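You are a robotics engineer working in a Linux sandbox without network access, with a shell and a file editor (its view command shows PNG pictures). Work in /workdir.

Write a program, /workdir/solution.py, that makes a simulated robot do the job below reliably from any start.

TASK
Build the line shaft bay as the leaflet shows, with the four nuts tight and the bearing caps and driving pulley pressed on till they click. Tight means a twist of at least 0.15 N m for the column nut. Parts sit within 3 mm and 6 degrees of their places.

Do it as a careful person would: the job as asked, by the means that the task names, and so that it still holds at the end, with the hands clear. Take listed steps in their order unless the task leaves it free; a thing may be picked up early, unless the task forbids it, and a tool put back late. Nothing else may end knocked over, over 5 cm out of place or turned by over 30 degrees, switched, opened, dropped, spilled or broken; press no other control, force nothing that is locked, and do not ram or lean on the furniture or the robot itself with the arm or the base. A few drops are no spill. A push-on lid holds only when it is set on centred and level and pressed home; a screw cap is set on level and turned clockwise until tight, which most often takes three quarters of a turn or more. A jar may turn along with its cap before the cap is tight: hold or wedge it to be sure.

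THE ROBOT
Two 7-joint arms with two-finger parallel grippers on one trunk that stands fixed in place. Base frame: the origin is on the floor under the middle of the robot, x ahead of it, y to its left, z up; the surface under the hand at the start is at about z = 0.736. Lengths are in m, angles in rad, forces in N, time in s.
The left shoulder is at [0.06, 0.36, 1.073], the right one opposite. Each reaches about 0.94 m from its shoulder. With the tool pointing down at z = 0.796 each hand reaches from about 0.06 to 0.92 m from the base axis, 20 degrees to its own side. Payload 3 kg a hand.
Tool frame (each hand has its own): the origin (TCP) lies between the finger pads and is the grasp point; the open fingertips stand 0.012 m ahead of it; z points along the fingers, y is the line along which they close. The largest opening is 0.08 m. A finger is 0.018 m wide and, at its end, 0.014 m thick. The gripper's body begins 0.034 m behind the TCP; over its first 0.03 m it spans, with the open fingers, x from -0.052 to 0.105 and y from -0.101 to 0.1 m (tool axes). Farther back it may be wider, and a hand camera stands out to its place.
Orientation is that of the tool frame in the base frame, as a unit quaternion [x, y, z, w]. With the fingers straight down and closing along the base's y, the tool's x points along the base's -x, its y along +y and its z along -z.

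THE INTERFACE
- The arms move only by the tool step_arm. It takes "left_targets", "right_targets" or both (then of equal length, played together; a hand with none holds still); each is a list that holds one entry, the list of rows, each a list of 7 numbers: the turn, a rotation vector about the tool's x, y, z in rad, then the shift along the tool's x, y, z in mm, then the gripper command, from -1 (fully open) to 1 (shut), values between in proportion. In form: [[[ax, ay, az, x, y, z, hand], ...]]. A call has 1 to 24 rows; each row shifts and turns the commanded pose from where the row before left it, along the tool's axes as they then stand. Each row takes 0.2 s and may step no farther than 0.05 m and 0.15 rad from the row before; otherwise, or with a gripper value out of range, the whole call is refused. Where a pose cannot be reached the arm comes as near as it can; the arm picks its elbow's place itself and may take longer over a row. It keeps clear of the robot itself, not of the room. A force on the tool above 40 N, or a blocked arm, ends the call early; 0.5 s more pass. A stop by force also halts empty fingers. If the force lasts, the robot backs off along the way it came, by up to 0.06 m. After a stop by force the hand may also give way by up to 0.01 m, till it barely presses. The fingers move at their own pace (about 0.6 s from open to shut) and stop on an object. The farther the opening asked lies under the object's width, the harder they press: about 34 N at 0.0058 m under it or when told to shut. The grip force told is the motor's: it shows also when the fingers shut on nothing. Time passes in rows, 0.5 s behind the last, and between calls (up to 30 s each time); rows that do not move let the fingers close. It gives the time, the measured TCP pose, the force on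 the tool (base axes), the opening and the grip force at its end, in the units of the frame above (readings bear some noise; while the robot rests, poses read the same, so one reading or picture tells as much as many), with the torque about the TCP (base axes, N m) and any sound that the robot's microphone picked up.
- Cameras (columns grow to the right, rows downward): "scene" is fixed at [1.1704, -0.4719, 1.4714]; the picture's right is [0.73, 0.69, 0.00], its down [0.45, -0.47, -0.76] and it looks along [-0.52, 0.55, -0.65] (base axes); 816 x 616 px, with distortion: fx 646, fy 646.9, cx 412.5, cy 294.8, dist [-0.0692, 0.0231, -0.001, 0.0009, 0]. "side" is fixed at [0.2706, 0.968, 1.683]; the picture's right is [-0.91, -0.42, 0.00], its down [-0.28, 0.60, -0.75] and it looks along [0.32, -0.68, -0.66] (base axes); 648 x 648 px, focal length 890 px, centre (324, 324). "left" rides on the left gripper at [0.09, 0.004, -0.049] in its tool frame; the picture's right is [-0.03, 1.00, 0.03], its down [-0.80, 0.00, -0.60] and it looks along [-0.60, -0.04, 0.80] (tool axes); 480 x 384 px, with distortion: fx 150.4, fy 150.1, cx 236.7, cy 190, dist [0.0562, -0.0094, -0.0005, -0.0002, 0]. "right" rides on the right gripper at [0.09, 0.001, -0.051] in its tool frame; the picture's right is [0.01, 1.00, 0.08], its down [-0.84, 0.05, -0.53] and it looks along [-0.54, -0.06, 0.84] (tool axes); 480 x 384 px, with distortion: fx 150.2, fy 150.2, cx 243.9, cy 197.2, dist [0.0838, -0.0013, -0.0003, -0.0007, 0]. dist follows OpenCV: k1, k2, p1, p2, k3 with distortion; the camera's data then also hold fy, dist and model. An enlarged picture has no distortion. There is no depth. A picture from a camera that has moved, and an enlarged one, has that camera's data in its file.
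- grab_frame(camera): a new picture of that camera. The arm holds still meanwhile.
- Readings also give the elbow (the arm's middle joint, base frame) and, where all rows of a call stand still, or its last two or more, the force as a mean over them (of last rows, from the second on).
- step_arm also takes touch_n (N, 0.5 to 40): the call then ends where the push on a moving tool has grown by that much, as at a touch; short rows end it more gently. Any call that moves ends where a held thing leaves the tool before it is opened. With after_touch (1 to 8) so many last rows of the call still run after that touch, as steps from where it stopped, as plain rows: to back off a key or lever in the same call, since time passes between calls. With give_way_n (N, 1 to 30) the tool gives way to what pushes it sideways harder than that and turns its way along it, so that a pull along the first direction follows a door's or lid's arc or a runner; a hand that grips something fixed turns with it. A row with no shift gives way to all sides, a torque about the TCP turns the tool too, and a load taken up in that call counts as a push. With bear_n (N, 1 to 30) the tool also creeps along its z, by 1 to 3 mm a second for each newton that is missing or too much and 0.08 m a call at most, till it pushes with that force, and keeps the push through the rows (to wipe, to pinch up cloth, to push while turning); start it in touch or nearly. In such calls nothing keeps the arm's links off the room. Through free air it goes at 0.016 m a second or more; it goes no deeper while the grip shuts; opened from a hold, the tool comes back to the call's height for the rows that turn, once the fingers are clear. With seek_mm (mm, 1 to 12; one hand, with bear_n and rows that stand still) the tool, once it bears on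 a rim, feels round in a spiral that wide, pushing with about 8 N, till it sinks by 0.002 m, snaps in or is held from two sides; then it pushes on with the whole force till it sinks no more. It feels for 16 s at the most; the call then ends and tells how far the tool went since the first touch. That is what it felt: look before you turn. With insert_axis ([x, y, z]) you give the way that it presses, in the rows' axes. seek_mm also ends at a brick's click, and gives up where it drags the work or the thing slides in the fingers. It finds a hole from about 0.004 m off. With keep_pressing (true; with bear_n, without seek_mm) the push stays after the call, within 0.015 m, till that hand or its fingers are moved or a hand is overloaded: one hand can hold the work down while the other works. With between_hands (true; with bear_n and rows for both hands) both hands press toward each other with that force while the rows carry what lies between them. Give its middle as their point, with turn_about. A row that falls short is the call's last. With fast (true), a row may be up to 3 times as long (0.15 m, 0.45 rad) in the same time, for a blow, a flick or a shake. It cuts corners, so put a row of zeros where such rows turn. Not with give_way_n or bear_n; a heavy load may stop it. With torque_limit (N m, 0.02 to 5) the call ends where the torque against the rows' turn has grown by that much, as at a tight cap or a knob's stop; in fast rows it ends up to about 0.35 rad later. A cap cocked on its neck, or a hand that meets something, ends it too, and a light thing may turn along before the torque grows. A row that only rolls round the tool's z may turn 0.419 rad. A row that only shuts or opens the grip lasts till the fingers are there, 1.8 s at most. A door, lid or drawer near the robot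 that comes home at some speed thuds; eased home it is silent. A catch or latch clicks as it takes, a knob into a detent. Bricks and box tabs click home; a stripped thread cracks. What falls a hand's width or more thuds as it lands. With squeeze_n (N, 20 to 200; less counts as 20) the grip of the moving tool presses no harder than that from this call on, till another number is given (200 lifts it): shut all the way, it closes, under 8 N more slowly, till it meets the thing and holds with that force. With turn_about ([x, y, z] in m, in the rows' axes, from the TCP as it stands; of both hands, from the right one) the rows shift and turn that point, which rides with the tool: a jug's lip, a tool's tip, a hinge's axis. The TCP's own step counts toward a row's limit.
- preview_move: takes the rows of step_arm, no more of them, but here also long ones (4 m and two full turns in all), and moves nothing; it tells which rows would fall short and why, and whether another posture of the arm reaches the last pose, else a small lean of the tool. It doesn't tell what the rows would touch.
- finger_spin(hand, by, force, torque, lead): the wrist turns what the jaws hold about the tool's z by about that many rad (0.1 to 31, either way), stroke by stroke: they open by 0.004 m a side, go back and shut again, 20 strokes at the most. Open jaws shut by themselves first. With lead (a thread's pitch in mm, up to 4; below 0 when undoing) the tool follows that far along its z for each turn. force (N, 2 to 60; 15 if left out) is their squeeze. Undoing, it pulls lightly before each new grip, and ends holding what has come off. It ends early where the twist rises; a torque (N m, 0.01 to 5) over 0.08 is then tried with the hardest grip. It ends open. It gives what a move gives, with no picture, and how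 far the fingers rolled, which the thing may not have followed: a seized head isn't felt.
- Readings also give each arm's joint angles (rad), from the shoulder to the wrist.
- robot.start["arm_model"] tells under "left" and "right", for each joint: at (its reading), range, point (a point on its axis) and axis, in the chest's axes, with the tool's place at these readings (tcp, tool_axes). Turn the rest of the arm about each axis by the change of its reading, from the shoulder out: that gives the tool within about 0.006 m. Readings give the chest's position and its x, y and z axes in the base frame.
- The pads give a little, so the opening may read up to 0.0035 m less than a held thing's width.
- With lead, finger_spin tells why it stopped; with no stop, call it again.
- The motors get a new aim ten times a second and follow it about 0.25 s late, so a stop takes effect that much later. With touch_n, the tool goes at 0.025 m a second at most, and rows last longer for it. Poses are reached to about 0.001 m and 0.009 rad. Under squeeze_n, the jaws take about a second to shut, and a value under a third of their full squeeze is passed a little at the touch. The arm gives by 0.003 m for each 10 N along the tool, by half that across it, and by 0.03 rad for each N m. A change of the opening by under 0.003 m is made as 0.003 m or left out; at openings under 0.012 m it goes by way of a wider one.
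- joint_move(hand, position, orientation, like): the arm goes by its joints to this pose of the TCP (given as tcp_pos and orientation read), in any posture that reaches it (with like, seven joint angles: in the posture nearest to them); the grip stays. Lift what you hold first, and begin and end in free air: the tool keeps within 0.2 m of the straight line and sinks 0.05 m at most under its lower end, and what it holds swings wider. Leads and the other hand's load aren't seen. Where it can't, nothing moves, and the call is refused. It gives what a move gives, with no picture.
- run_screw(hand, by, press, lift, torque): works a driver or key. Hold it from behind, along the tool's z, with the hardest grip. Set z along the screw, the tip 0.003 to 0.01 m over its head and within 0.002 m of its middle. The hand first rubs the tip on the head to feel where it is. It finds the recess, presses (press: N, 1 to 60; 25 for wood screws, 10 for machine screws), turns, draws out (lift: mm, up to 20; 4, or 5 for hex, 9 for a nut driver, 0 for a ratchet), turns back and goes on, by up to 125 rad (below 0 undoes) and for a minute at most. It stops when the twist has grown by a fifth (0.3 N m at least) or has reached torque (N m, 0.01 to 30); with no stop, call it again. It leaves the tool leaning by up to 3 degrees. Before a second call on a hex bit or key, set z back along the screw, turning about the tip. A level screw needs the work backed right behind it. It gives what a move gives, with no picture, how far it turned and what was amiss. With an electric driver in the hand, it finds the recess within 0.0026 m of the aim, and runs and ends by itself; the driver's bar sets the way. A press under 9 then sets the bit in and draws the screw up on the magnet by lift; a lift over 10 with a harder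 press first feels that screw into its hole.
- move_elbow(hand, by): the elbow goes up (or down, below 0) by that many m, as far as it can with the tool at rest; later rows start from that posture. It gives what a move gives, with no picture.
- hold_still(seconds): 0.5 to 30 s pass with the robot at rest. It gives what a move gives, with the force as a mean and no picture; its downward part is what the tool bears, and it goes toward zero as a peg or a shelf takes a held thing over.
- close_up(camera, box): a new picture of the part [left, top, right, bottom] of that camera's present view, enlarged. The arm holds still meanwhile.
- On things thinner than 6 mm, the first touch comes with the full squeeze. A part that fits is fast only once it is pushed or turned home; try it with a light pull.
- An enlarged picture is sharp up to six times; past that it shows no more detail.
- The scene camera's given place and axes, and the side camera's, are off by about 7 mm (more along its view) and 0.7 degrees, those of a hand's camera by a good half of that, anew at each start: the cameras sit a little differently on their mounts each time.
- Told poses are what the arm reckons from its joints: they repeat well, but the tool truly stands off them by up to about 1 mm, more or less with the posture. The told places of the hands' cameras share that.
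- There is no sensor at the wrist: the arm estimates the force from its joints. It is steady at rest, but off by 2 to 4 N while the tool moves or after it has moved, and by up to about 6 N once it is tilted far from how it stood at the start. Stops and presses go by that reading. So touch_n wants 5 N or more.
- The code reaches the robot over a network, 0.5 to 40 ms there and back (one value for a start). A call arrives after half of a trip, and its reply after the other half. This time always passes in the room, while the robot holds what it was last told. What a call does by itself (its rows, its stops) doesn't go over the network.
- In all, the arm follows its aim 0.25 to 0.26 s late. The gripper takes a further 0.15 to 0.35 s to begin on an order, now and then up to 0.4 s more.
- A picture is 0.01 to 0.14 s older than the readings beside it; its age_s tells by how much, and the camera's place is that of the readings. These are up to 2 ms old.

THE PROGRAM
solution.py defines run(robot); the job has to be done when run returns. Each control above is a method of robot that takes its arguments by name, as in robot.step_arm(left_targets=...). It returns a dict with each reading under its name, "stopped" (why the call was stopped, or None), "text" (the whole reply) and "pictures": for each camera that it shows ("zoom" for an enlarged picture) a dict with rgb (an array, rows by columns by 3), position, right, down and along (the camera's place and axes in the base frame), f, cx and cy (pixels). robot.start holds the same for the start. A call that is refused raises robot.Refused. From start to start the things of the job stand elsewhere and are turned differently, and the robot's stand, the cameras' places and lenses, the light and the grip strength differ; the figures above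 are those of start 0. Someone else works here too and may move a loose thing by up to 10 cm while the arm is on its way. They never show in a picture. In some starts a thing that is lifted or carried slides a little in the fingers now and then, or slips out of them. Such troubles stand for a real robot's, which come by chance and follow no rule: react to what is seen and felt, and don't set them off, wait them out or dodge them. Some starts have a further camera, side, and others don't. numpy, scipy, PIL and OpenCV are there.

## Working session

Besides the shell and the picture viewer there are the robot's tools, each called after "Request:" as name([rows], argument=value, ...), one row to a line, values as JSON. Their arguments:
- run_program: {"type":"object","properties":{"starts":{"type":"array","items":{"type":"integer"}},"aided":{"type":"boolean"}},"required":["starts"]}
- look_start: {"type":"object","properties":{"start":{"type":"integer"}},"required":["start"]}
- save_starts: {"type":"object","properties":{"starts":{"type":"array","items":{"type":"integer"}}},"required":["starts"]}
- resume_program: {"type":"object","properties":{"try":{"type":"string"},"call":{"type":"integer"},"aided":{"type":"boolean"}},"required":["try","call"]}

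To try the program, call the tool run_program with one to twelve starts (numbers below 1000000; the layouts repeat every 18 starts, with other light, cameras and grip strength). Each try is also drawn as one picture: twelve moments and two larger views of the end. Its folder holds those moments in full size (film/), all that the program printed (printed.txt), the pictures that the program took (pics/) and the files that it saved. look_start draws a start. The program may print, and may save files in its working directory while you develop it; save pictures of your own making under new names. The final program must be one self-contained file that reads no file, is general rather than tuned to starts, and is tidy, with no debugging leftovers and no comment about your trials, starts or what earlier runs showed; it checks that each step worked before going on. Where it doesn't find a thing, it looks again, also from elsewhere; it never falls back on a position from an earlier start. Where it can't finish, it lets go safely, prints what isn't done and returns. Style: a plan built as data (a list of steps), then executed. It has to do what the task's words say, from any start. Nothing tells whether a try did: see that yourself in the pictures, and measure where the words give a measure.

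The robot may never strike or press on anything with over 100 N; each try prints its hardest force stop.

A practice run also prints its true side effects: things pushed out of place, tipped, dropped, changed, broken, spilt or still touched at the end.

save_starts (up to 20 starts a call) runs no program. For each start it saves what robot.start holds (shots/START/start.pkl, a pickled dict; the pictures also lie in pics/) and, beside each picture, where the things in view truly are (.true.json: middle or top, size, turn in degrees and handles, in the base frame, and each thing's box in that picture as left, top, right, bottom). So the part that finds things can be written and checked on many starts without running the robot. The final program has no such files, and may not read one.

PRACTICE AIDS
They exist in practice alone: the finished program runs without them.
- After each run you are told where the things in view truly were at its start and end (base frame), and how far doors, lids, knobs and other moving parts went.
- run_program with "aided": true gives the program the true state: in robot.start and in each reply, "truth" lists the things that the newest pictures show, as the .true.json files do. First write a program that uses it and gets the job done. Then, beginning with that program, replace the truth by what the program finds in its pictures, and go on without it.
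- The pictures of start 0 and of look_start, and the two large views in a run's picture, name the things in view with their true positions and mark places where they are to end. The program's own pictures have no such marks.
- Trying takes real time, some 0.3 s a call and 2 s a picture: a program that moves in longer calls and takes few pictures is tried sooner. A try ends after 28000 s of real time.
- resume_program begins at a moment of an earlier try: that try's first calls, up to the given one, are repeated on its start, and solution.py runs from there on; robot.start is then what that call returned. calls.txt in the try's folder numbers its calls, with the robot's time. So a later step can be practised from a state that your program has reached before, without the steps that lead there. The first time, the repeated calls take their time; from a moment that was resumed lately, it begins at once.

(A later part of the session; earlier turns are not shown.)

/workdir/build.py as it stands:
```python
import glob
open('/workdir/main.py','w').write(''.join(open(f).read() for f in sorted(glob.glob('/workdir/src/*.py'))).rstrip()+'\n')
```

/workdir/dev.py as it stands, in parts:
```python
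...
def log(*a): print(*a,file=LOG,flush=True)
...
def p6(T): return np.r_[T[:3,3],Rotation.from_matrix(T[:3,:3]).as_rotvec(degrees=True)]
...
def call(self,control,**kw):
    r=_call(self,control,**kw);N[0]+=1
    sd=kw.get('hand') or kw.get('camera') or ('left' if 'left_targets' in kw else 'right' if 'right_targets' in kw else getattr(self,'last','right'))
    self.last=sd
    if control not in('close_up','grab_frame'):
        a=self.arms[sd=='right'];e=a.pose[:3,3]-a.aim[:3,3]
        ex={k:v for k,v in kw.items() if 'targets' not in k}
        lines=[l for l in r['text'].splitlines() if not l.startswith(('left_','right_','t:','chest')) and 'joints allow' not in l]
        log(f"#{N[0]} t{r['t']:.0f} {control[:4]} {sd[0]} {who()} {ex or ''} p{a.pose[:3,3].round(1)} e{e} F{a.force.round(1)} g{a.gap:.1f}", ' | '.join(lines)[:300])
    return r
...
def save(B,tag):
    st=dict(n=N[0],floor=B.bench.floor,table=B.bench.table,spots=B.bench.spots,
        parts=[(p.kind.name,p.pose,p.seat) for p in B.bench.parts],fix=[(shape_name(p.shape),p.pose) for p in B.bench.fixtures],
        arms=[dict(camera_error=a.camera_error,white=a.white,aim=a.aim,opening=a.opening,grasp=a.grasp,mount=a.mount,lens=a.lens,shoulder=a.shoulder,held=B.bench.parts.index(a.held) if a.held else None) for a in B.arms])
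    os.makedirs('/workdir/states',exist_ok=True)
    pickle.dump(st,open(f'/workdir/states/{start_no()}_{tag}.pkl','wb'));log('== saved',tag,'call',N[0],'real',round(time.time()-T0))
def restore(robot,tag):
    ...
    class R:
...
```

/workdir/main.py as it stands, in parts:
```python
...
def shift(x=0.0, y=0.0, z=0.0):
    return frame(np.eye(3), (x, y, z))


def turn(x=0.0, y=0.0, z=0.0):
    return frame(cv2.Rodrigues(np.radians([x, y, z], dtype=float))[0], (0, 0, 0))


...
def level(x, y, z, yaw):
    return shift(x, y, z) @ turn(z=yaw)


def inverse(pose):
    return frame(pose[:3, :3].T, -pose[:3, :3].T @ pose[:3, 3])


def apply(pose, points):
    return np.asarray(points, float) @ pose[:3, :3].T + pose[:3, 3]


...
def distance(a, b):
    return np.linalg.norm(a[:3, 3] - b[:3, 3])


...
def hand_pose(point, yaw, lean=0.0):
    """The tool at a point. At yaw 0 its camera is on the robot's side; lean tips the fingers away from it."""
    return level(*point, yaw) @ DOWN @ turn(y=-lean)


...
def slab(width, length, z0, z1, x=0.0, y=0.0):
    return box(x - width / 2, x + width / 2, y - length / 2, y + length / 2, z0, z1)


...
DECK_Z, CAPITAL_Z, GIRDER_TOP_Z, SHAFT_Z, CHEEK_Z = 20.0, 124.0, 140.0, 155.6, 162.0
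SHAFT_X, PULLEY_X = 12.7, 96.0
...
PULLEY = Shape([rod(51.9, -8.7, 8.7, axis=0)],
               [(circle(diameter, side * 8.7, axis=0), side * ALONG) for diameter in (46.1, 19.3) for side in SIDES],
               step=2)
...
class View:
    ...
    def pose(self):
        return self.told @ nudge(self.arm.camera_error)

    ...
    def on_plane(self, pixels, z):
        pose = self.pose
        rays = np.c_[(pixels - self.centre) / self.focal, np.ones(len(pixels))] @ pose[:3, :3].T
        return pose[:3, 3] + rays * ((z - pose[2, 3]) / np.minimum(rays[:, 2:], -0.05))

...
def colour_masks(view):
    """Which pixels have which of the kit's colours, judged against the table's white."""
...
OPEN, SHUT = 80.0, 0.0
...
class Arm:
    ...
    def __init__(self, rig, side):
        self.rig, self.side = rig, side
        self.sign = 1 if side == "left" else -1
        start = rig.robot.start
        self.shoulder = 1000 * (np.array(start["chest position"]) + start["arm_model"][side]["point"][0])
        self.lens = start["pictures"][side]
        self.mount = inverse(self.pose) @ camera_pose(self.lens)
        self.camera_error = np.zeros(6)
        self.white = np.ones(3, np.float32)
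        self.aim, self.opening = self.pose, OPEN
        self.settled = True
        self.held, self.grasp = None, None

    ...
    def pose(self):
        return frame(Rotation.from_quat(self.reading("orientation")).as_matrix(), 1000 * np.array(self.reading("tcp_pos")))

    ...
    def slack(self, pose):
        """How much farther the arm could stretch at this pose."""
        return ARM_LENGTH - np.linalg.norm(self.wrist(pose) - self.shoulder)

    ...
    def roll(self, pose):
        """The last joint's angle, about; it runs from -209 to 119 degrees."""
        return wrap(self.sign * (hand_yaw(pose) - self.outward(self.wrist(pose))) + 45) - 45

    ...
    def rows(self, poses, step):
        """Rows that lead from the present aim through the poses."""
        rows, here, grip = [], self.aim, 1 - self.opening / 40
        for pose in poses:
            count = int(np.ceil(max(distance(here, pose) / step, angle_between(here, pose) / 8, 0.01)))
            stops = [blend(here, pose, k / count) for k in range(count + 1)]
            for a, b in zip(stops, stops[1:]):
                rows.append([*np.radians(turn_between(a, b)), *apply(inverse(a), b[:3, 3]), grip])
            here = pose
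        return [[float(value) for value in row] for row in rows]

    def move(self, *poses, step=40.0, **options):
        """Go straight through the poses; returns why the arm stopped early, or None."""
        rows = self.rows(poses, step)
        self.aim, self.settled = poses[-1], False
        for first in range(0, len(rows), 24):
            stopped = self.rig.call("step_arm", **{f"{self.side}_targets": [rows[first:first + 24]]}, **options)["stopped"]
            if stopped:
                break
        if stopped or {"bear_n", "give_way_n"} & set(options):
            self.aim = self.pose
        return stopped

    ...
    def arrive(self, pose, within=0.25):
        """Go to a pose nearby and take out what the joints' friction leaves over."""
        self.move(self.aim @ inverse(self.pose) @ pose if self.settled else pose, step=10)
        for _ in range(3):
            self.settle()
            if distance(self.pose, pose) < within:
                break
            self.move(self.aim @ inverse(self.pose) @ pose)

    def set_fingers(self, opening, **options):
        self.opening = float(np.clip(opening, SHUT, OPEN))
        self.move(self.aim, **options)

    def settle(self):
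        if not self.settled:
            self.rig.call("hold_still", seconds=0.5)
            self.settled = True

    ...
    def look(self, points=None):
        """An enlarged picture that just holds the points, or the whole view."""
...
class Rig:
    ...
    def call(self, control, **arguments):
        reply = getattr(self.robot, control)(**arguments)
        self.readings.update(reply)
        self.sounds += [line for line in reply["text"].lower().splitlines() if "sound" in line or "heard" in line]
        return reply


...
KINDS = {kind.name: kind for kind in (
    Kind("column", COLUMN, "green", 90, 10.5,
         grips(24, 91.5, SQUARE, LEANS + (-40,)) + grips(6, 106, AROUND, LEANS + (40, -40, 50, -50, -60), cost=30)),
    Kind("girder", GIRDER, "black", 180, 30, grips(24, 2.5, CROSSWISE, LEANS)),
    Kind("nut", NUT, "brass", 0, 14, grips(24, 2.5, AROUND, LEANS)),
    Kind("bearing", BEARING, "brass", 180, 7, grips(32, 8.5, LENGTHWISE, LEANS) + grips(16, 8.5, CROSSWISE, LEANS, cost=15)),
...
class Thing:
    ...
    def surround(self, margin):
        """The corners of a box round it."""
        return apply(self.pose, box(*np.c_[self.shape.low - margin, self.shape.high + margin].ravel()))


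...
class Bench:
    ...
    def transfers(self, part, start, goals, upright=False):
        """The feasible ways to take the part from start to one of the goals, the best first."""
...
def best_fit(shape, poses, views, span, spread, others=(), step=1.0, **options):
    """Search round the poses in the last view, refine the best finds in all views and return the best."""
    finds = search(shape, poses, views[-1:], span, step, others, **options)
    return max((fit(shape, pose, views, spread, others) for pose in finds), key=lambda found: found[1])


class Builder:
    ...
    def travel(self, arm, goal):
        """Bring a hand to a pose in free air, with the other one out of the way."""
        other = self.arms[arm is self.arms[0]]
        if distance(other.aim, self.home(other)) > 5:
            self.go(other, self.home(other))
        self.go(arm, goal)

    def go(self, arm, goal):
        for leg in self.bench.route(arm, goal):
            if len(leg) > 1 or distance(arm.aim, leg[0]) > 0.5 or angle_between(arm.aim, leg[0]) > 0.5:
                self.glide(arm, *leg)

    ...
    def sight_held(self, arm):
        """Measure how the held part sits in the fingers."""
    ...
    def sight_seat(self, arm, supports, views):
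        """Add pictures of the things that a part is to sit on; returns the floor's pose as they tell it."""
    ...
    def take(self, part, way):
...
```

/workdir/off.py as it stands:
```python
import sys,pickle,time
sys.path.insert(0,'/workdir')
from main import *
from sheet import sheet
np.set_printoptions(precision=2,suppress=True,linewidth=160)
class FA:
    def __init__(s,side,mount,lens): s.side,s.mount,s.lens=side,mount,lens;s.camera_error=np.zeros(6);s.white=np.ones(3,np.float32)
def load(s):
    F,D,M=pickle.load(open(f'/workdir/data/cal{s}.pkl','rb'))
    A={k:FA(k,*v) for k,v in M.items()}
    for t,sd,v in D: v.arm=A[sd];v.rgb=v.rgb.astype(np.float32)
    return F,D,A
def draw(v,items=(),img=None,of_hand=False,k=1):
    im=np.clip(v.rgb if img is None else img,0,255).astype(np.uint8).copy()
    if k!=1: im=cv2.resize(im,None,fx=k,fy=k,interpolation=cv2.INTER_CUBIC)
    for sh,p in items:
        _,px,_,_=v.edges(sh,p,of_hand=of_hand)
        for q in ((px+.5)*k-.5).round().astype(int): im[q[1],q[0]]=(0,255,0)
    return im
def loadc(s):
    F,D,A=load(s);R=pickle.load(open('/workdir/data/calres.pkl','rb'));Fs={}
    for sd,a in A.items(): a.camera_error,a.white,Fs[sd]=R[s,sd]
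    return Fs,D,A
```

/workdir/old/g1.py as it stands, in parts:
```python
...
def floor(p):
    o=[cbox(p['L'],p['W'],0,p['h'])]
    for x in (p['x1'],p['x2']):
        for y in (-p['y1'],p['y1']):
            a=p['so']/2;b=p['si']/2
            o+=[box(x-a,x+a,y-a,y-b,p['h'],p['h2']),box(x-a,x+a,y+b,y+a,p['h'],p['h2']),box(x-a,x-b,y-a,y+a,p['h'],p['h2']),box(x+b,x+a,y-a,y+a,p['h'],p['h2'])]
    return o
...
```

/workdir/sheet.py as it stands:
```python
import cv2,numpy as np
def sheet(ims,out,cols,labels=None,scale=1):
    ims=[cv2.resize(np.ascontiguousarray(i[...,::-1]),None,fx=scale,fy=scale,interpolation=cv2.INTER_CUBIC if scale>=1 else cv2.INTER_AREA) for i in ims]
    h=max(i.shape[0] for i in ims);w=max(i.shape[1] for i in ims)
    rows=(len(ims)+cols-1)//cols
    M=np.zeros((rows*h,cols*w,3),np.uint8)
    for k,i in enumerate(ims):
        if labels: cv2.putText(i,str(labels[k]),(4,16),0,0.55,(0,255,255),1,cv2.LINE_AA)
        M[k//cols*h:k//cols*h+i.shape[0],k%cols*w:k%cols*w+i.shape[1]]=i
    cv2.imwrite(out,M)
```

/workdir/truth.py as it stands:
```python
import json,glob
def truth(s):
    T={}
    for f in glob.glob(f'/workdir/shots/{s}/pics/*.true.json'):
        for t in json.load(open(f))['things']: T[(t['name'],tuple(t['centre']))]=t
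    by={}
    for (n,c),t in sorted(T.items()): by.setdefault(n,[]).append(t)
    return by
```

```bash
cd /workdir/runs/014_start16 && grep  ">>\|==\|left over\|touch_n\|bear_n\|sight_held<[th]\|sight_seat<h\|stopped" log.txt | grep -v " hold " | cut -c1-260 | sed "s/<_run_code//;s/'insert_axis': \[[^]]*\]//;s/'stopped', 'text', 't', 'chest position', 'chest axes', //;s/: the force on.*//"; python - <<'EOF'
import cv2,numpy as np,re,glob
L=open('log.txt').read()
n=[int(x) for x in re.findall(r'fit(\d+) sight_held<hover',L)]
t=[int(x) for x in re.findall(r'fit(\d+) sight_held<take',L)]
g=lambda k:cv2.imread(f'ov/{k:03d}.png')[:,-480:]
f=sorted(glob.glob('pics/*zoom*.png'))
cv2.imwrite('/workdir/v/a.png',np.vstack([np.hstack([g(t[-3]-1),g(n[-3]),g(n[-3]+1)]),np.hstack([g(n[-1]),cv2.imread(f[-2]),cv2.imread(f[-1])])]))
EOF
```

```text
>> bearing [ 75.   0. 140.] left cost 72 width 16 [   0.      0.     23.39  110.4  -110.4    29.58] [695.  97. 749.]
   fit5 sight_held<take<put BEARING met 0.72 len 220 x [-0.06 -0.09 -0.22 -0.01  0.08 -0.06]
   fit6 sight_seat<hover<put GIRDER met 0.81 len 129 x [-0.6   0.08  0.02  0.    0.    0.09]
   fit7 sight_held<hover<put BEARING met 0.81 len 220 x [ 0.65 -0.3  -0.13  0.   -0.04 -0.07]
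   fit8 sight_seat<hover<put GIRDER met 0.69 len 308 x [-0.5  -0.26  0.12  0.    0.    0.35]
#537 t968 step l put<run {'touch_n': 7} p[ 716.7 -171.9  915. ] e[0.69 0.35 4.06] F[-0.3 -0.3 -0.1] g15.7 stopped in row 4 (left hand)
   left over [ 0.3  -0.22  3.43]
#539 t970 step l still<put<run {'bear_n': 15, } p[ 716.9 -172.7  912.9] e[ 0.2 -0.8 -2.1] F[-1.6  1.9 13.3] g15.7 
   left over [ 0.5  -1.02  1.33] ['pictures']
>> shaft [ 12.7   0.  155.6] right cost 3 width 10 [ -11.    0.    2. -180.    0.    0.] [ 699.  -441.   781.5]
   fit13 sight_held<take<put SHAFT met 0.68 len 232 x [-0.78 -0.26 -0.19  0.02  0.11 -0.31]
   fit14 sight_seat<hover<put BEARING met 0.85 len 103 x [0.46 0.66 1.55 0.   0.   0.22]
   fit15 sight_held<hover<put SHAFT met 0.68 len 230 x [ 0.17 -0.09 -0.13  0.01 -0.01 -0.09]
   fit16 sight_seat<hover<put BEARING met 0.68 len 368 x [0.63 0.42 1.31 0.   0.   0.45]
#581 t1018 step r put<run {'touch_n': 7} p[ 719.6 -100.   907.5] e[0.08 1.04 1.46] F[-0.8  1.2  0.6] g9.7 
   left over [0.22 0.05 0.01]
#583 t1021 step r still<put<run {'bear_n': 8, } p[719.6 -99.9 907.5] e[0.08 1.14 1.46] F[-2.   1.   5.7] g9.7 
   left over [0.22 0.15 0.01] ['pictures']
== saved shaft call 587 real 215
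>> cap [-75.   0. 162.] left cost 3 width 33 [   0.    0.   14. -180.    0.    0.] [679. 185. 749.]
   fit21 sight_held<take<put CAP met 0.93 len 152 x [-0.29 -0.15  0.08  0.03  0.83 -0.05]
   fit22 sight_seat<hover<put BEARING met 0.86 len 265 x [-0.22 -0.14  0.67  0.    0.   -0.63]
   fit23 sight_held<hover<put CAP met 0.90 len 150 x [ 0.27 -0.13 -0.02 -0.06 -0.75  0.06]
   fit24 sight_seat<hover<put BEARING met 0.63 len 334 x [-0.24 -0.2   1.    0.    0.   -0.3 ]
#619 t1058 step l put<run {'touch_n': 7} p[723.4 -22.2 926.9] e[ 0.38  0.22 -7.95] F[-0.1  0.7  5.4] g32.6 
   left over [ 0.25 -0.08  0.78]
#621 t1061 step l still<put<run {'bear_n': 10, } p[723.6 -22.7 926.8] e[ 0.58 -0.28 -8.05] F[-2.2  1.8  9.8] g32.6 
   left over [ 0.35 -0.58  0.68] ['pictures']
#624 t1064 step l still<put<run {'bear_n': 15, } p[723.8 -22.9 926.8] e[ 0.2 -0.2  0. ] F[-3.4  2.9 14.3] g32.6 
   left over [ 0.55 -0.78  0.68] ['pictures']
#627 t1067 step l still<put<run {'bear_n': 20, } p[723.7 -22.8 926.6] e[-0.1  0.1 -0.2] F[-3.   2.6 20.2] g32.6 
   left over [ 0.45 -0.68  0.48] ['pictures']
#630 t1070 step l still<put<run {'bear_n': 28, } p[723.2 -23.2 925.5] e[-0.5 -0.4 -1.1] F[-9.7  4.9 28.4] g32.6 heard: snap
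   left over [-0.05 -1.08 -0.62] ['heard', 'pictures']
>> cap [ 75.   0. 162.] right cost 66 width 33 [  0.     0.    16.89 173.87  -0.    46.59] [632.  88. 749.]
   fit29 sight_held<take<put CAP met 0.91 len 160 x [-1.12 -0.21  0.34 -0.    0.12 -0.15]
   fit30 sight_seat<hover<put BEARING met 0.89 len 282 x [ 0.76 -0.07  0.95  0.    0.    0.32]
   fit31 sight_held<hover<put CAP met 0.89 len 159 x [ 0.55  0.02 -0.43 -0.11  0.37  0.03]
   fit32 sight_seat<hover<put BEARING met 0.83 len 283 x [0.64 0.15 0.35 0.   0.   0.32]
#669 t1114 step r put<run {'touch_n': 7} p[ 716.8 -173.   930.3] e[1.16 0.55 0.46] F[-0.6 -0.9  4.1] g32.7 
   left over [0.37 0.19 1.8 ]
#671 t1117 step r still<put<run {'bear_n': 10, } p[ 716.9 -172.6  930.1] e[1.26 0.95 0.26] F[-0.6 -0.8 10.8] g32.7 
   left over [0.47 0.39 1.6 ] ['pictures']
#674 t1120 step r still<put<run {'bear_n': 15, } p[ 717.1 -172.5  930. ] e[ 0.2  0.1 -0.1] F[-1.9 -1.3 14.7] g32.7 
   left over [0.67 0.49 1.5 ] ['pictures']
#677 t1122 step r still<put<run {'bear_n': 20, } p[ 716.9 -172.2  922.9] e[-0.2  0.3 -7.1] F[-5.8  0.2 16.5] g32.9 heard: snap
   left over [ 0.47  0.79 -5.6 ] ['heard', 'pictures']
#680 t1125 step r still<put<run {'bear_n': 28, } p[ 716.8 -171.5  911.6] e[ -0.1   0.7 -11.3] F[-5.3  1.  20.4] g33.0 
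   left over [  0.37   1.49 -16.9 ] ['pictures']
== saved caps call 686 real 349
```

View /workdir/v/a.png

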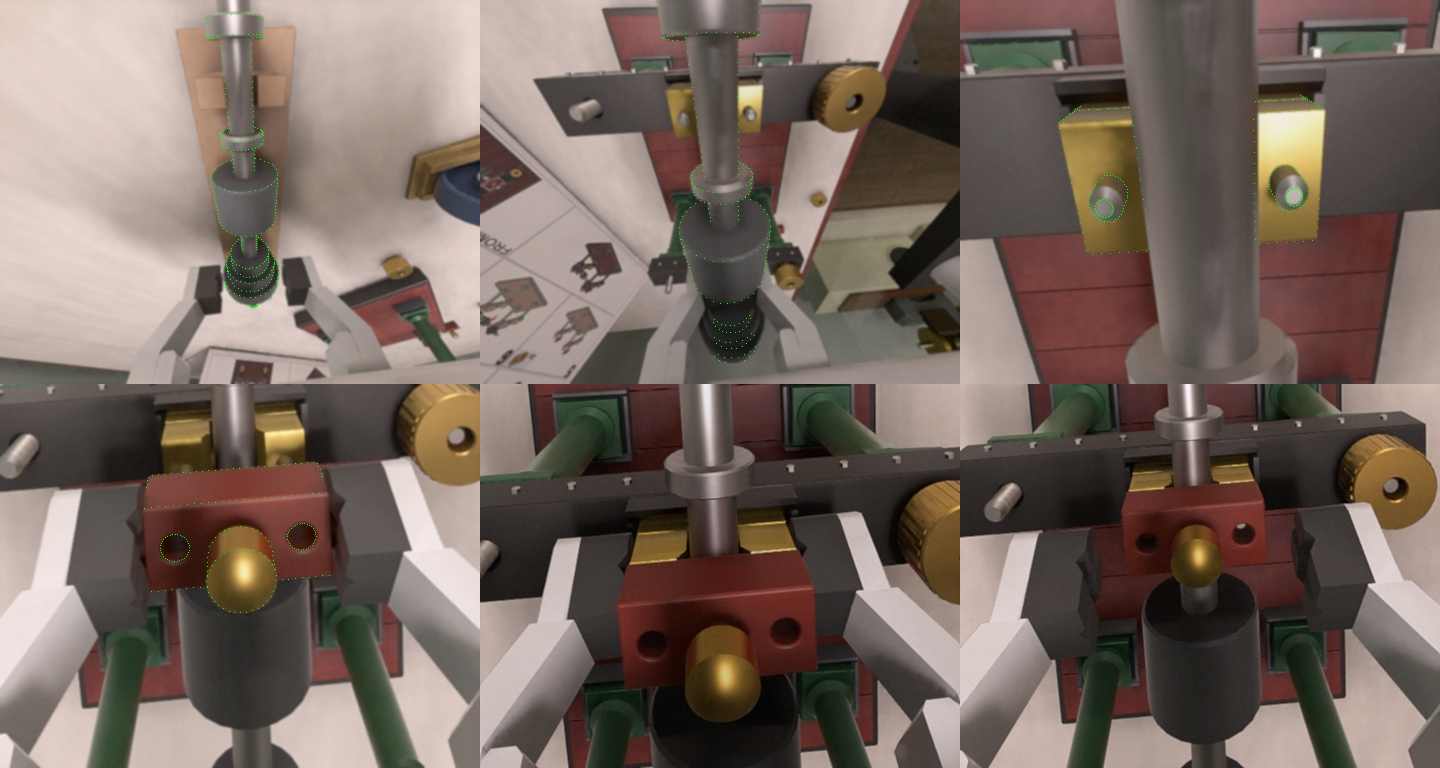

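```bash
cd /workdir
python - <<'EOF'
import re
s=open('/workdir/src/40_arm.py').read()
s=s.replace("        self.aim, self.opening = self.pose, OPEN\n","        self.opening = OPEN\n")
s=s.replace('''"""Rows that lead from the present aim through the poses."""
        rows, here, grip = [], self.aim,''','''"""Rows that lead from where the tool is through the poses."""
        rows, here, grip = [], self.pose,''')
s=s.replace("        self.aim, self.settled = poses[-1], False\n","        self.settled = False\n")
s=s.replace('''        if stopped or {"bear_n", "give_way_n"} & set(options):
            self.aim = self.pose
''','')
s=s.replace('''        self.move(self.aim @ inverse(self.pose) @ pose if self.settled else pose, step=10)
        for _ in range(3):
            self.settle()
            if distance(self.pose, pose) < within:
                break
            self.move(self.aim @ inverse(self.pose) @ pose)
''','''        for _ in range(4):
            self.move(pose, step=10)
            self.settle()
            if distance(self.pose, pose) < within:
                break
''')
s=s.replace("self.move(self.aim, **options)","self.move(self.pose, **options)")
s=s.replace('''        self.sounds += [line for line in reply["text"].lower().splitlines() if "sound" in line or "heard" in line]
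''','''        if reply.get("heard"):
            self.sounds.append(str(reply["heard"]))
''')
open('/workdir/src/40_arm.py','w').write(s)
for f in ('50_bench','60_skills'):
    s=open(f'/workdir/src/{f}.py').read().replace('.aim','.pose');open(f'/workdir/src/{f}.py','w').write(s)
s=open('/workdir/dev.py').read()
s=s.replace("e=a.pose[:3,3]-a.aim[:3,3]","e=0").replace(" e{e} F"," F").replace("aim=a.aim,","")
open('/workdir/dev.py','w').write(s)
EOF
python build.py; grep -n "aim" main.py
cat > solution.py <<'EOF'
import sys
sys.path.insert(0,'/workdir')
from dev import *
def run(robot):
    B=restore(robot,'caps');b=B.bench;L,R=B.arms;K=KINDS['pulley']
    B.travel(R,hand_pose((560,-340,b.table+230),0,-10));R.set_fingers(80)
    v=R.look();m=colour_masks(v)['blue'].astype(np.uint8);n,lab,st,ce=cv2.connectedComponentsWithStats(m)
    c=v.on_plane(ce[1+st[1:,4].argmax()][None],b.table+38)[0];log(c)
    p=Thing(PULLEY,level(*c[:2],b.table+30,0),K)
    v=R.look(apply(p.pose,slab(90,90,-30,30)))
    p.pose,met=best_fit(PULLEY,[p.pose@turn(z=y) for y in range(0,180,6)],[v],16,(3,3,1,0,0,5),step=1.5);log(p6(p.pose),met)
    b.parts.append(p)
    shaft=[q for q in b.parts if q.kind.name=='shaft'][0];caps=[q for q in b.parts if q.kind.name=='cap']
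    # left hand backs the shaft
    seat=shift(SHAFT_X-105-8.7,0,SHAFT_Z+5)@hand_pose((0,0,0),0)
    log('reach',L.slack(b.floor@seat),L.roll(b.floor@seat))
    B.travel(L,shift(z=60)@b.floor@shift(-25)@seat);L.set_fingers(0);views=[]
    fl,_=B.sight_seat(L,[shaft],views);L.move(fl@shift(-30,0,20)@seat);fl,_=B.sight_seat(L,[shaft],views)
    L.move(fl@shift(-8)@seat);L.arrive(fl@shift(-.5)@seat);L.look(apply(L.pose,slab(60,60,-20,20)))
    B.travel=B.go
    seatp=shift(SHAFT_X+PULLEY_X,0,SHAFT_Z)
    w=next(w for w in b.transfers(p,p.pose,[b.floor@shift(25)@seatp@S for S in K.symmetries]) if w.arm is R);log(w.cost,p6(w.grip.pose))
    seatp=shift(-25)@inverse(b.floor)@w.goal
    B.take(p,w);views=[]
    B.go(R,b.floor@shift(45,0,70)@seatp@inverse(R.grasp));fl,_=B.sight_seat(R,[shaft],views)
    R.move(fl@shift(30,0,38)@seatp@inverse(R.grasp));fl,_=B.sight_seat(R,[shaft],views);B.sight_held(R)
    home=fl@seatp@inverse(R.grasp);ax=fl[:3,0]
    R.move(shift(*ax*24)@home);R.arrive(shift(*ax*20)@home);save(B,'prepulley')
    def rep(): log('   R',fl[:3,:3].T@(R.pose-home)[:3,3],fl[:3,:3].T@R.force,'L',apply(inverse(fl),L.pose[:3,3]),fl[:3,:3].T@L.force,B.rig.sounds)
    R.move(shift(*ax*-21)@R.pose,step=3,touch_n=6);R.settle();rep();R.look(p.surround(15))
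    for k in range(7):
        B.rig.call('step_arm',left_targets=[L.rows([shift(*ax*.8)@L.pose],5)],right_targets=[R.rows([shift(*ax*-.8)@R.pose],5)]);rep()
        if B.rig.sounds: break
    R.settled=False;R.look(apply(R.pose,slab(60,60,-30,30)))
    R.set_fingers(62);rep();R.move(shift(z=50)@R.pose);L.move(shift(*ax*-8)@L.pose);L.move(shift(z=50)@L.pose)
    R.look(apply(fl@seatp,slab(60,70,-30,30)))
EOF
```

```text
(no output)
```

Request:
resume_program(try="014_start16", call=686)

```text
start 16: the program ran to its end; ended at 1214 s after 86 calls; force stops 2, the hardest at 45 N; side effects: none; picture: runs/015_start16/film.png
truly, at the start (base frame, m): bay floor middle [0.719, -0.096, 0.764], turned -93.0 degrees; bay column middle [0.861, 0.118, 0.816], turned -135.0 degrees; bay column middle [0.857, 0.185, 0.816], turned -134.0 degrees; bay column middle [0.759, -0.298, 0.816], turned -106.0 degrees; bay column middle [0.892, -0.348, 0.816], turned -110.0 degrees; bay girder middle [0.767, 0.234, 0.76], turned -86.0 degrees; shaft bearing middle [0.695, 0.097, 0.763], turned -72.0 degrees; bay girder middle [0.768, 0.341, 0.76], turned -116.0 degrees; shaft bearing middle [0.573, 0.078, 0.763], turned 75.0 degrees; line shaft middle [0.699, -0.441, 0.781], turned 141.0 degrees; column nut middle [0.562, -0.069, 0.757], turned -131.0 degrees; column nut middle [0.564, 0.019, 0.757], turned -59.0 degrees; column nut middle [0.646, -0.253, 0.757], turned -109.0 degrees; column nut middle [0.586, -0.253, 0.757], turned -110.0 degrees; bearing cap middle [0.632, 0.088, 0.761], turned -82.0 degrees; bearing cap middle [0.679, 0.185, 0.761], turned 113.0 degrees
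truly, at the end (base frame, m): bay floor middle [0.719, -0.096, 0.764], turned -93.0 degrees; bay column middle [0.661, -0.169, 0.836], turned 176.0 degrees; bay column middle [0.668, -0.019, 0.836], turned 176.0 degrees; bay column middle [0.778, -0.024, 0.836], turned -3.0 degrees; bay column middle [0.771, -0.174, 0.836], turned -93.0 degrees; bay girder middle [0.716, -0.172, 0.885], turned -92.0 degrees; shaft bearing middle [0.665, 0.157, 0.757], turned -39.0 degrees; bay girder middle [0.723, -0.021, 0.885], turned -93.0 degrees; shaft bearing middle [0.724, -0.021, 0.904], turned 86.0 degrees; line shaft middle [0.719, -0.117, 0.904], turned 168.0 degrees; column nut middle [0.661, -0.169, 0.898], turned -150.0 degrees; column nut middle [0.564, 0.019, 0.757], turned -59.0 degrees; column nut middle [0.646, -0.253, 0.757], turned -109.0 degrees; column nut middle [0.668, -0.019, 0.898], turned -109.0 degrees; bearing cap middle [0.73, -0.177, 0.915], turned -106.0 degrees; bearing cap middle [0.895, 0.135, 0.765], turned 70.0 degrees
```

```bash
cd /workdir/runs/015_start16 && grep -v " hold " log.txt | cut -c1-200 | sed "s/<_run_code//;s/<_run_module_as_main//;s/: the force on.*//" | head -90
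```

```text
#687 t1132 step l go<travel<run  p[ 410.4  434.7 1058.5] F[ 1.4  2.9 -0.4] g40.4 stops so far: 2, the hardest at 45 N
#688 t1133 step l go<travel<run  p[ 400.2  430.2 1058.2] F[-0.1  1.9 -0.4] g40.4 stops so far: 2, the hardest at 45 N
#689 t1134 step l go<travel<run  p[ 400.2  429.  1059.4] F[-0.4  1.8 -0.8] g40.4 stops so far: 2, the hardest at 45 N
#690 t1135 step r go<travel<run  p[ 716.3 -173.5  978.8] F[ 0.2  1.1 -0.6] g41.0 stops so far: 2, the hardest at 45 N
#691 t1138 step r go<travel<run  p[ 560.8 -340.6  979.1] F[ 0.4  1.8 -2. ] g41.0 stops so far: 2, the hardest at 45 N
#692 t1139 step r go<travel<run  p[ 559.9 -339.5  979.1] F[-0.1  1.7 -1.1] g41.0 stops so far: 2, the hardest at 45 N
#693 t1140 step r set_fingers<run  p[ 559.9 -339.5  979.1] F[ 0.1  1.7 -1.1] g80.0 stops so far: 2, the hardest at 45 N
[ 572.02 -351.32  786.88]
   fit1 run PULLEY met 0.52 len 222 x [-0.49  0.25  0.2   0.    0.   -1.4 ]
   fit2 run PULLEY met 0.63 len 222 x [ 0.05 -0.3  -0.01  0.    0.    1.95]
   fit3 run PULLEY met 0.24 len 84 x [ 0.   -0.24 -0.04  0.    0.    0.19]
[ 575.57 -352.62  778.86    0.      0.     67.95] 0.6334068949544214
reach 52.476876882489705 -64.36429781991035
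#697 t1143 step r go<travel<run  p[ 560.  -339.5 1058.7] F[ 0.2  1.7 -3.8] g80.0 stops so far: 2, the hardest at 45 N
#698 t1145 step r go<travel<run  p[ 400.3 -430.2 1059.5] F[ 1.9 -0.8 -1.6] g80.0 stops so far: 2, the hardest at 45 N
#699 t1147 step r go<travel<run  p[ 399.3 -430.3 1058.4] F[ 2.3 -0.5 -0.8] g80.0 stops so far: 2, the hardest at 45 N
#700 t1151 step l go<travel<run  p[ 723.1   28.4 1062.3] F[-1.3  0.5  1. ] g40.4 stops so far: 2, the hardest at 45 N
#701 t1153 step l go<travel<run  p[724.7  27.7 968.4] F[-1.   0.6 -0.7] g40.4 stops so far: 2, the hardest at 45 N
#702 t1154 step l set_fingers<run  p[724.7  27.6 968.3] F[-1.   0.5 -0.9] g0.0 stops so far: 2, the hardest at 45 N
   fit4 sight_seat<run SHAFT met 0.44 len 54 x [ 0.33 -0.1  -0.3   0.    0.   -0.06]
#705 t1156 step l run  p[725.5  34.  929. ] F[ 1.1 -0.1 -0.7] g0.0 stops so far: 2, the hardest at 45 N
   fit5 sight_seat<run SHAFT met 0.58 len 86 x [ 1.13 -0.04 -1.07  0.    0.   -0.03]
#708 t1158 step l run  p[724.4  10.8 908.4] F[ 0.2  2.1 -0.2] g0.0 stops so far: 2, the hardest at 45 N
#709 t1159 step l arrive<run  p[723.9   3.4 908.3] F[0.4 2.  0.1] g0.0 stops so far: 2, the hardest at 45 N
#711 t1160 step l arrive<run  p[723.6   2.9 907.9] F[-0.9  2.   0.1] g0.0 stops so far: 2, the hardest at 45 N
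#713 t1162 step l arrive<run  p[723.9   3.2 908.4] F[-0.1  2.5 -0.5] g0.0 stops so far: 2, the hardest at 45 N
4.134455439402198 [  0.    0.    1.5   0.  180.    0. ]
#716 t1166 step r go<take<run  p[ 576.  -352.4 1058.2] F[ 0.7  1.1 -2.5] g80.0 stops so far: 2, the hardest at 45 N
#717 t1168 step r go<take<run  p[ 575.4 -352.7  859.7] F[ 1.3  0.5 -1.7] g80.0 stops so far: 2, the hardest at 45 N
#718 t1169 step r set_fingers<take<run  p[ 575.3 -353.   859.7] F[ 0.9  1.2 -1.7] g74.0 stops so far: 2, the hardest at 45 N
   fit6 sight<take<run PULLEY met 0.71 len 222 x [-0.49 -0.03 -0.29  0.    0.    0.65]
   fit7 sight<take<run PULLEY met 0.71 len 222 x [ 0.51 -0.03 -0.28  0.    0.   -2.31]
   fit8 sight<take<run PULLEY met 0.71 len 222 x [-0.49 -0.02 -0.29  0.    0.    3.6 ]
#721 t1171 step r take<run  p[ 576.  -352.3  816.1] F[ 2.   1.3 -0.9] g74.0 stops so far: 2, the hardest at 45 N
   fit9 sight<take<run PULLEY met 0.70 len 441 x [ 0.07 -0.18  0.25  0.    0.   -0.19]
#724 t1173 step r arrive<take<run  p[ 576.5 -353.5  780.2] F[ 2.5  0.5 -0.5] g74.0 stops so far: 2, the hardest at 45 N
#726 t1175 step r arrive<take<run  p[ 575.6 -352.3  779.9] F[2.  0.5 0.1] g74.0 stops so far: 2, the hardest at 45 N
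#728 t1177 step r arrive<take<run  p[ 576.5 -353.3  781.1] F[ 2.8 -0.2  0.2] g74.0 stops so far: 2, the hardest at 45 N
#730 t1179 step r arrive<take<run  p[ 576.6 -352.4  780.1] F[ 2.2  0.6 -0.3] g74.0 stops so far: 2, the hardest at 45 N
#732 t1182 step r set_fingers<take<run  p[ 576.7 -352.5  780.2] F[ 2.2  0.5 -0.2] g51.2 stops so far: 2, the hardest at 45 N
#734 t1184 step r take<run  p[ 575.9 -352.1  800.2] F[-0.1  0.4 -0.8] g51.2 stops so far: 2, the hardest at 45 N
   fit10 sight_held<take<run PULLEY met 0.83 len 210 x [ 0.39 -0.53 -0.52  0.01  0.47 -0.23]
#737 t1186 step r go<run  p[ 576.1 -352.5  975.6] F[ 0.2  0.3 -1.4] g51.2 stops so far: 2, the hardest at 45 N
#738 t1188 step r go<run  p[ 712.8 -249.7  974.8] F[ 0.9  2.3 -0.6] g51.2 stops so far: 2, the hardest at 45 N
#739 t1190 step r go<run  p[ 711.6 -249.6  974.4] F[-0.2  1.5 -1.7] g51.2 stops so far: 2, the hardest at 45 N
   fit11 sight_seat<run SHAFT met 0.42 len 32 x [ 0.01 -0.1  -0.11  0.    0.   -0.01]
#742 t1192 step r run  p[ 713.5 -234.5  944.4] F[ 2.8 -1.7 -1.5] g51.2 stops so far: 2, the hardest at 45 N
   fit12 sight_seat<run SHAFT met 0.08 len 144 x [ 0.22  1.07 -0.27  0.    0.   -0.04]
   fit13 sight_held<run PULLEY met 0.81 len 200 x [-0.68  0.39  0.02 -0.01 -0.09 -0.2 ]
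#746 t1194 step r run  p[ 713.8 -229.1  905.7] F[ 1.3 -0.7 -0.7] g51.0 stops so far: 2, the hardest at 45 N
#747 t1195 step r arrive<run  p[ 715.2 -225.3  905. ] F[ 1.1 -0.5 -1.6] g51.0 stops so far: 2, the hardest at 45 N
#749 t1196 step r arrive<run  p[ 713.8 -225.3  904.5] F[ 2.   0.1 -1.2] g51.0 stops so far: 2, the hardest at 45 N
#751 t1198 step r arrive<run  p[ 715.  -225.7  905.4] F[ 0.4  0.3 -1.3] g51.0 stops so far: 2, the hardest at 45 N
#753 t1200 step r arrive<run  p[ 714.  -225.6  905. ] F[ 1.1  0.  -0.8] g51.0 stops so far: 2, the hardest at 45 N
== saved prepulley call 754 real 265
#755 t1202 step r run {'touch_n': 6} p[ 715.2 -222.1  905.4] F[ 0.9 -0.7 -2.3] g51.0 stops so far: 2, the hardest at 45 N | stopped in row 4 (right hand)
   R [16.51  0.51  0.33] [ 0.46  0.92 -2.1 ] L [-102.39   -0.57  160.2 ] [-3.23 -1.65  0.8 ] []
#758 t1204 step l run  p[724.7   5.  908.8] F[-1.6  5.8  0.9] g0.0 stops so far: 2, the hardest at 45 N
   R [16.61  0.62  0.33] [ 2.49  0.21 -1.6 ] L [-102.3    -0.46  160.2 ] [-5.72 -1.86  0.9 ] []
#759 t1205 step l run  p[724.8   5.1 908.8] F[-1.5  6.5  1.1] g0.0 stops so far: 2, the hardest at 45 N
   R [16.53  0.11  0.33] [ 3.44  1.36 -2.  ] L [-102.4    -0.37  160.2 ] [-6.43 -1.79  1.1 ] []
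#760 t1206 step l run  p[724.9   4.8 908.8] F[-2.1  7.9  1. ] g0.0 stops so far: 2, the hardest at 45 N
   R [16.74  0.02  0.33] [ 4.06  0.99 -2.1 ] L [-102.11   -0.26  160.2 ] [-7.8  -2.46  1.  ] []
#761 t1206 step l run  p[725.    4.6 908.8] F[-2.7 10.2  1.3] g0.0 stops so far: 2, the hardest at 45 N
   R [16.92  0.43  0.23] [ 5.51 -0.05 -2.3 ] L [-101.91   -0.15  160.2 ] [-10.07  -3.16   1.3 ] []
#762 t1207 step l run  p[725.1   4.2 908.8] F[-3.1 12.3  2. ] g0.0 stops so far: 2, the hardest at 45 N
   R [17.03  0.14  0.23] [ 7.27  0.83 -2.3 ] L [-101.52   -0.03  160.2 ] [-12.15  -3.66   2.  ] []
#763 t1208 step l run  p[725.1   4.3 908.8] F[-3.2 12.5  2.1] g0.0 stops so far: 2, the hardest at 45 N
   R [16.91  0.63  0.23] [ 9.    0.31 -2.  ] L [-101.62   -0.03  160.2 ] [-12.34  -3.76   2.1 ] []
#764 t1208 step l run  p[725.3   4.2 908.7] F[-3.9 14.5  2.6] g0.0 stops so far: 2, the hardest at 45 N
   R [16.81  0.53  0.23] [10.72 -0.21 -1.6 ] L [-101.53    0.17  160.1 ] [-14.31  -4.55   2.6 ] []
#767 t1211 step r set_fingers<run  p[ 714.7 -216.2  905.4] F[ 0.8  1.5 -0.3] g62.0 heard: thud | stops so far: 2, the hardest at 45 N
   R [10.64 -0.25  0.33] [-1.53  0.73 -0.3 ] L [-96.67  -1.01 160.3 ] [-1.42 -1.77  1.4 ] ['thud']
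#768 t1212 step r run  p[ 714.6 -216.5  955. ] F[ 0.9  1.1 -1.1] g62.0 stops so far: 2, the hardest at 45 N
#769 t1212 step l run  p[724.3   7.  908.2] F[ 1.3  0.7 -0.4] g0.0 stops so far: 2, the hardest at 45 N
#770 t1213 step l run  p[724.3   7.4 959.4] F[-0.1  0.8 -0.9] g0.0 stops so far: 2, the hardest at 45 N
```

View /workdir/runs/015_start16/film.png

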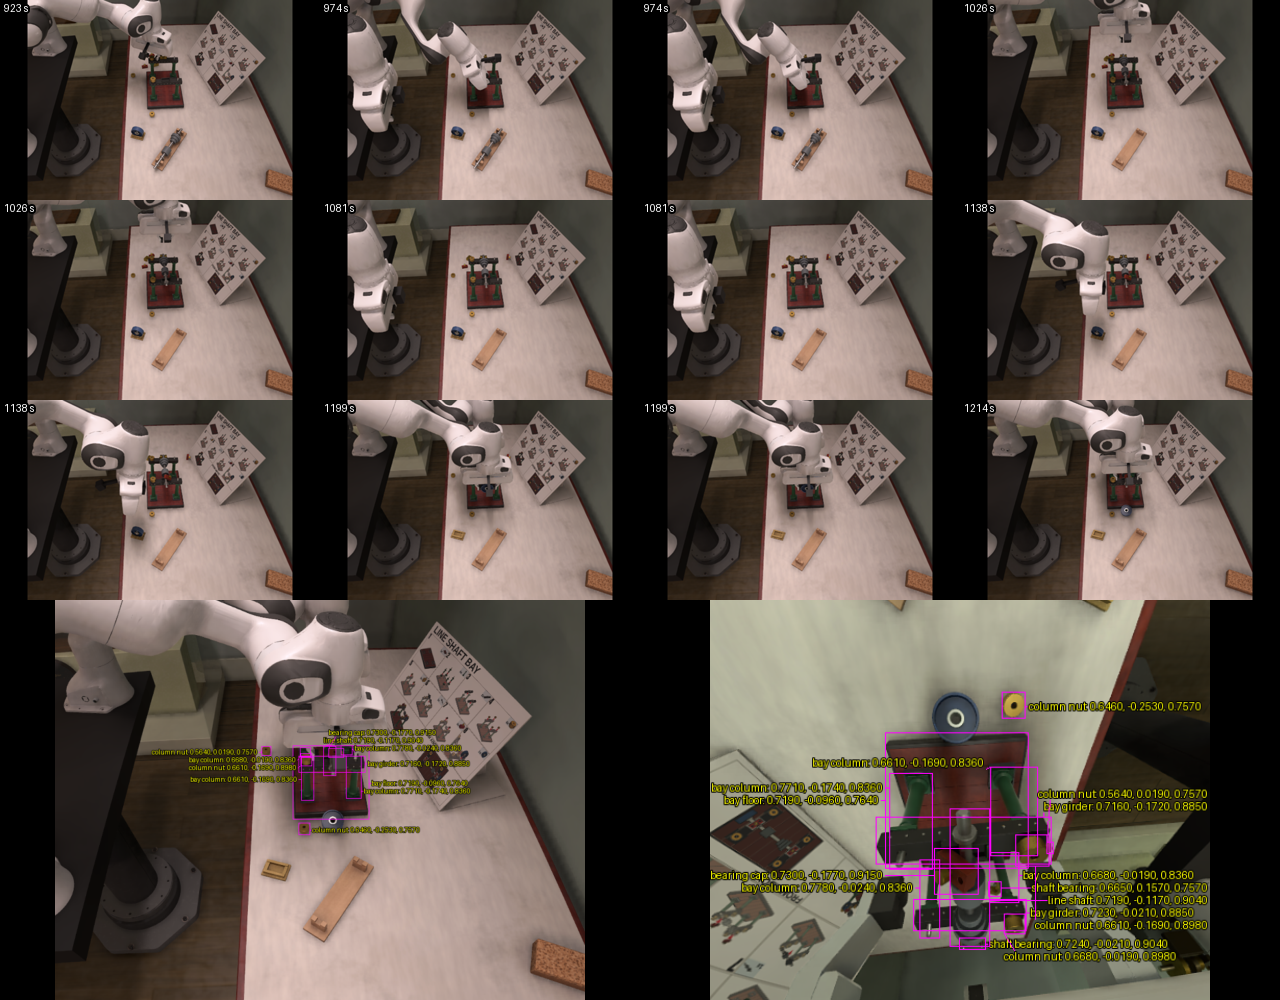

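```bash
cd /workdir
cat > t9.py <<'EOF'
from off import *
pal={'table':(255,255,255),'grey':(140,140,140),'black':(0,0,0),'green':(0,200,0),'blue':(0,80,255),'red':(255,0,0),'brass':(255,220,0)}
ims=[]
for s in (0,6,12,21):
    Fs,D,A=loadc(s)
    sv=[v for t,d,v in D if t=='survey']
    for v in (sv[1],sv[3]):
        M=colour_masks(v);im=np.full(v.rgb.shape,(200,0,200),np.uint8)
        for k,c in pal.items(): im[M[k]]=c
        ims+=[v.rgb.astype(np.uint8)[:320],im[:320]]
sheet(ims,'v/a.png',4,scale=.85)
EOF
python t9.py
```

```text
(no output)
```

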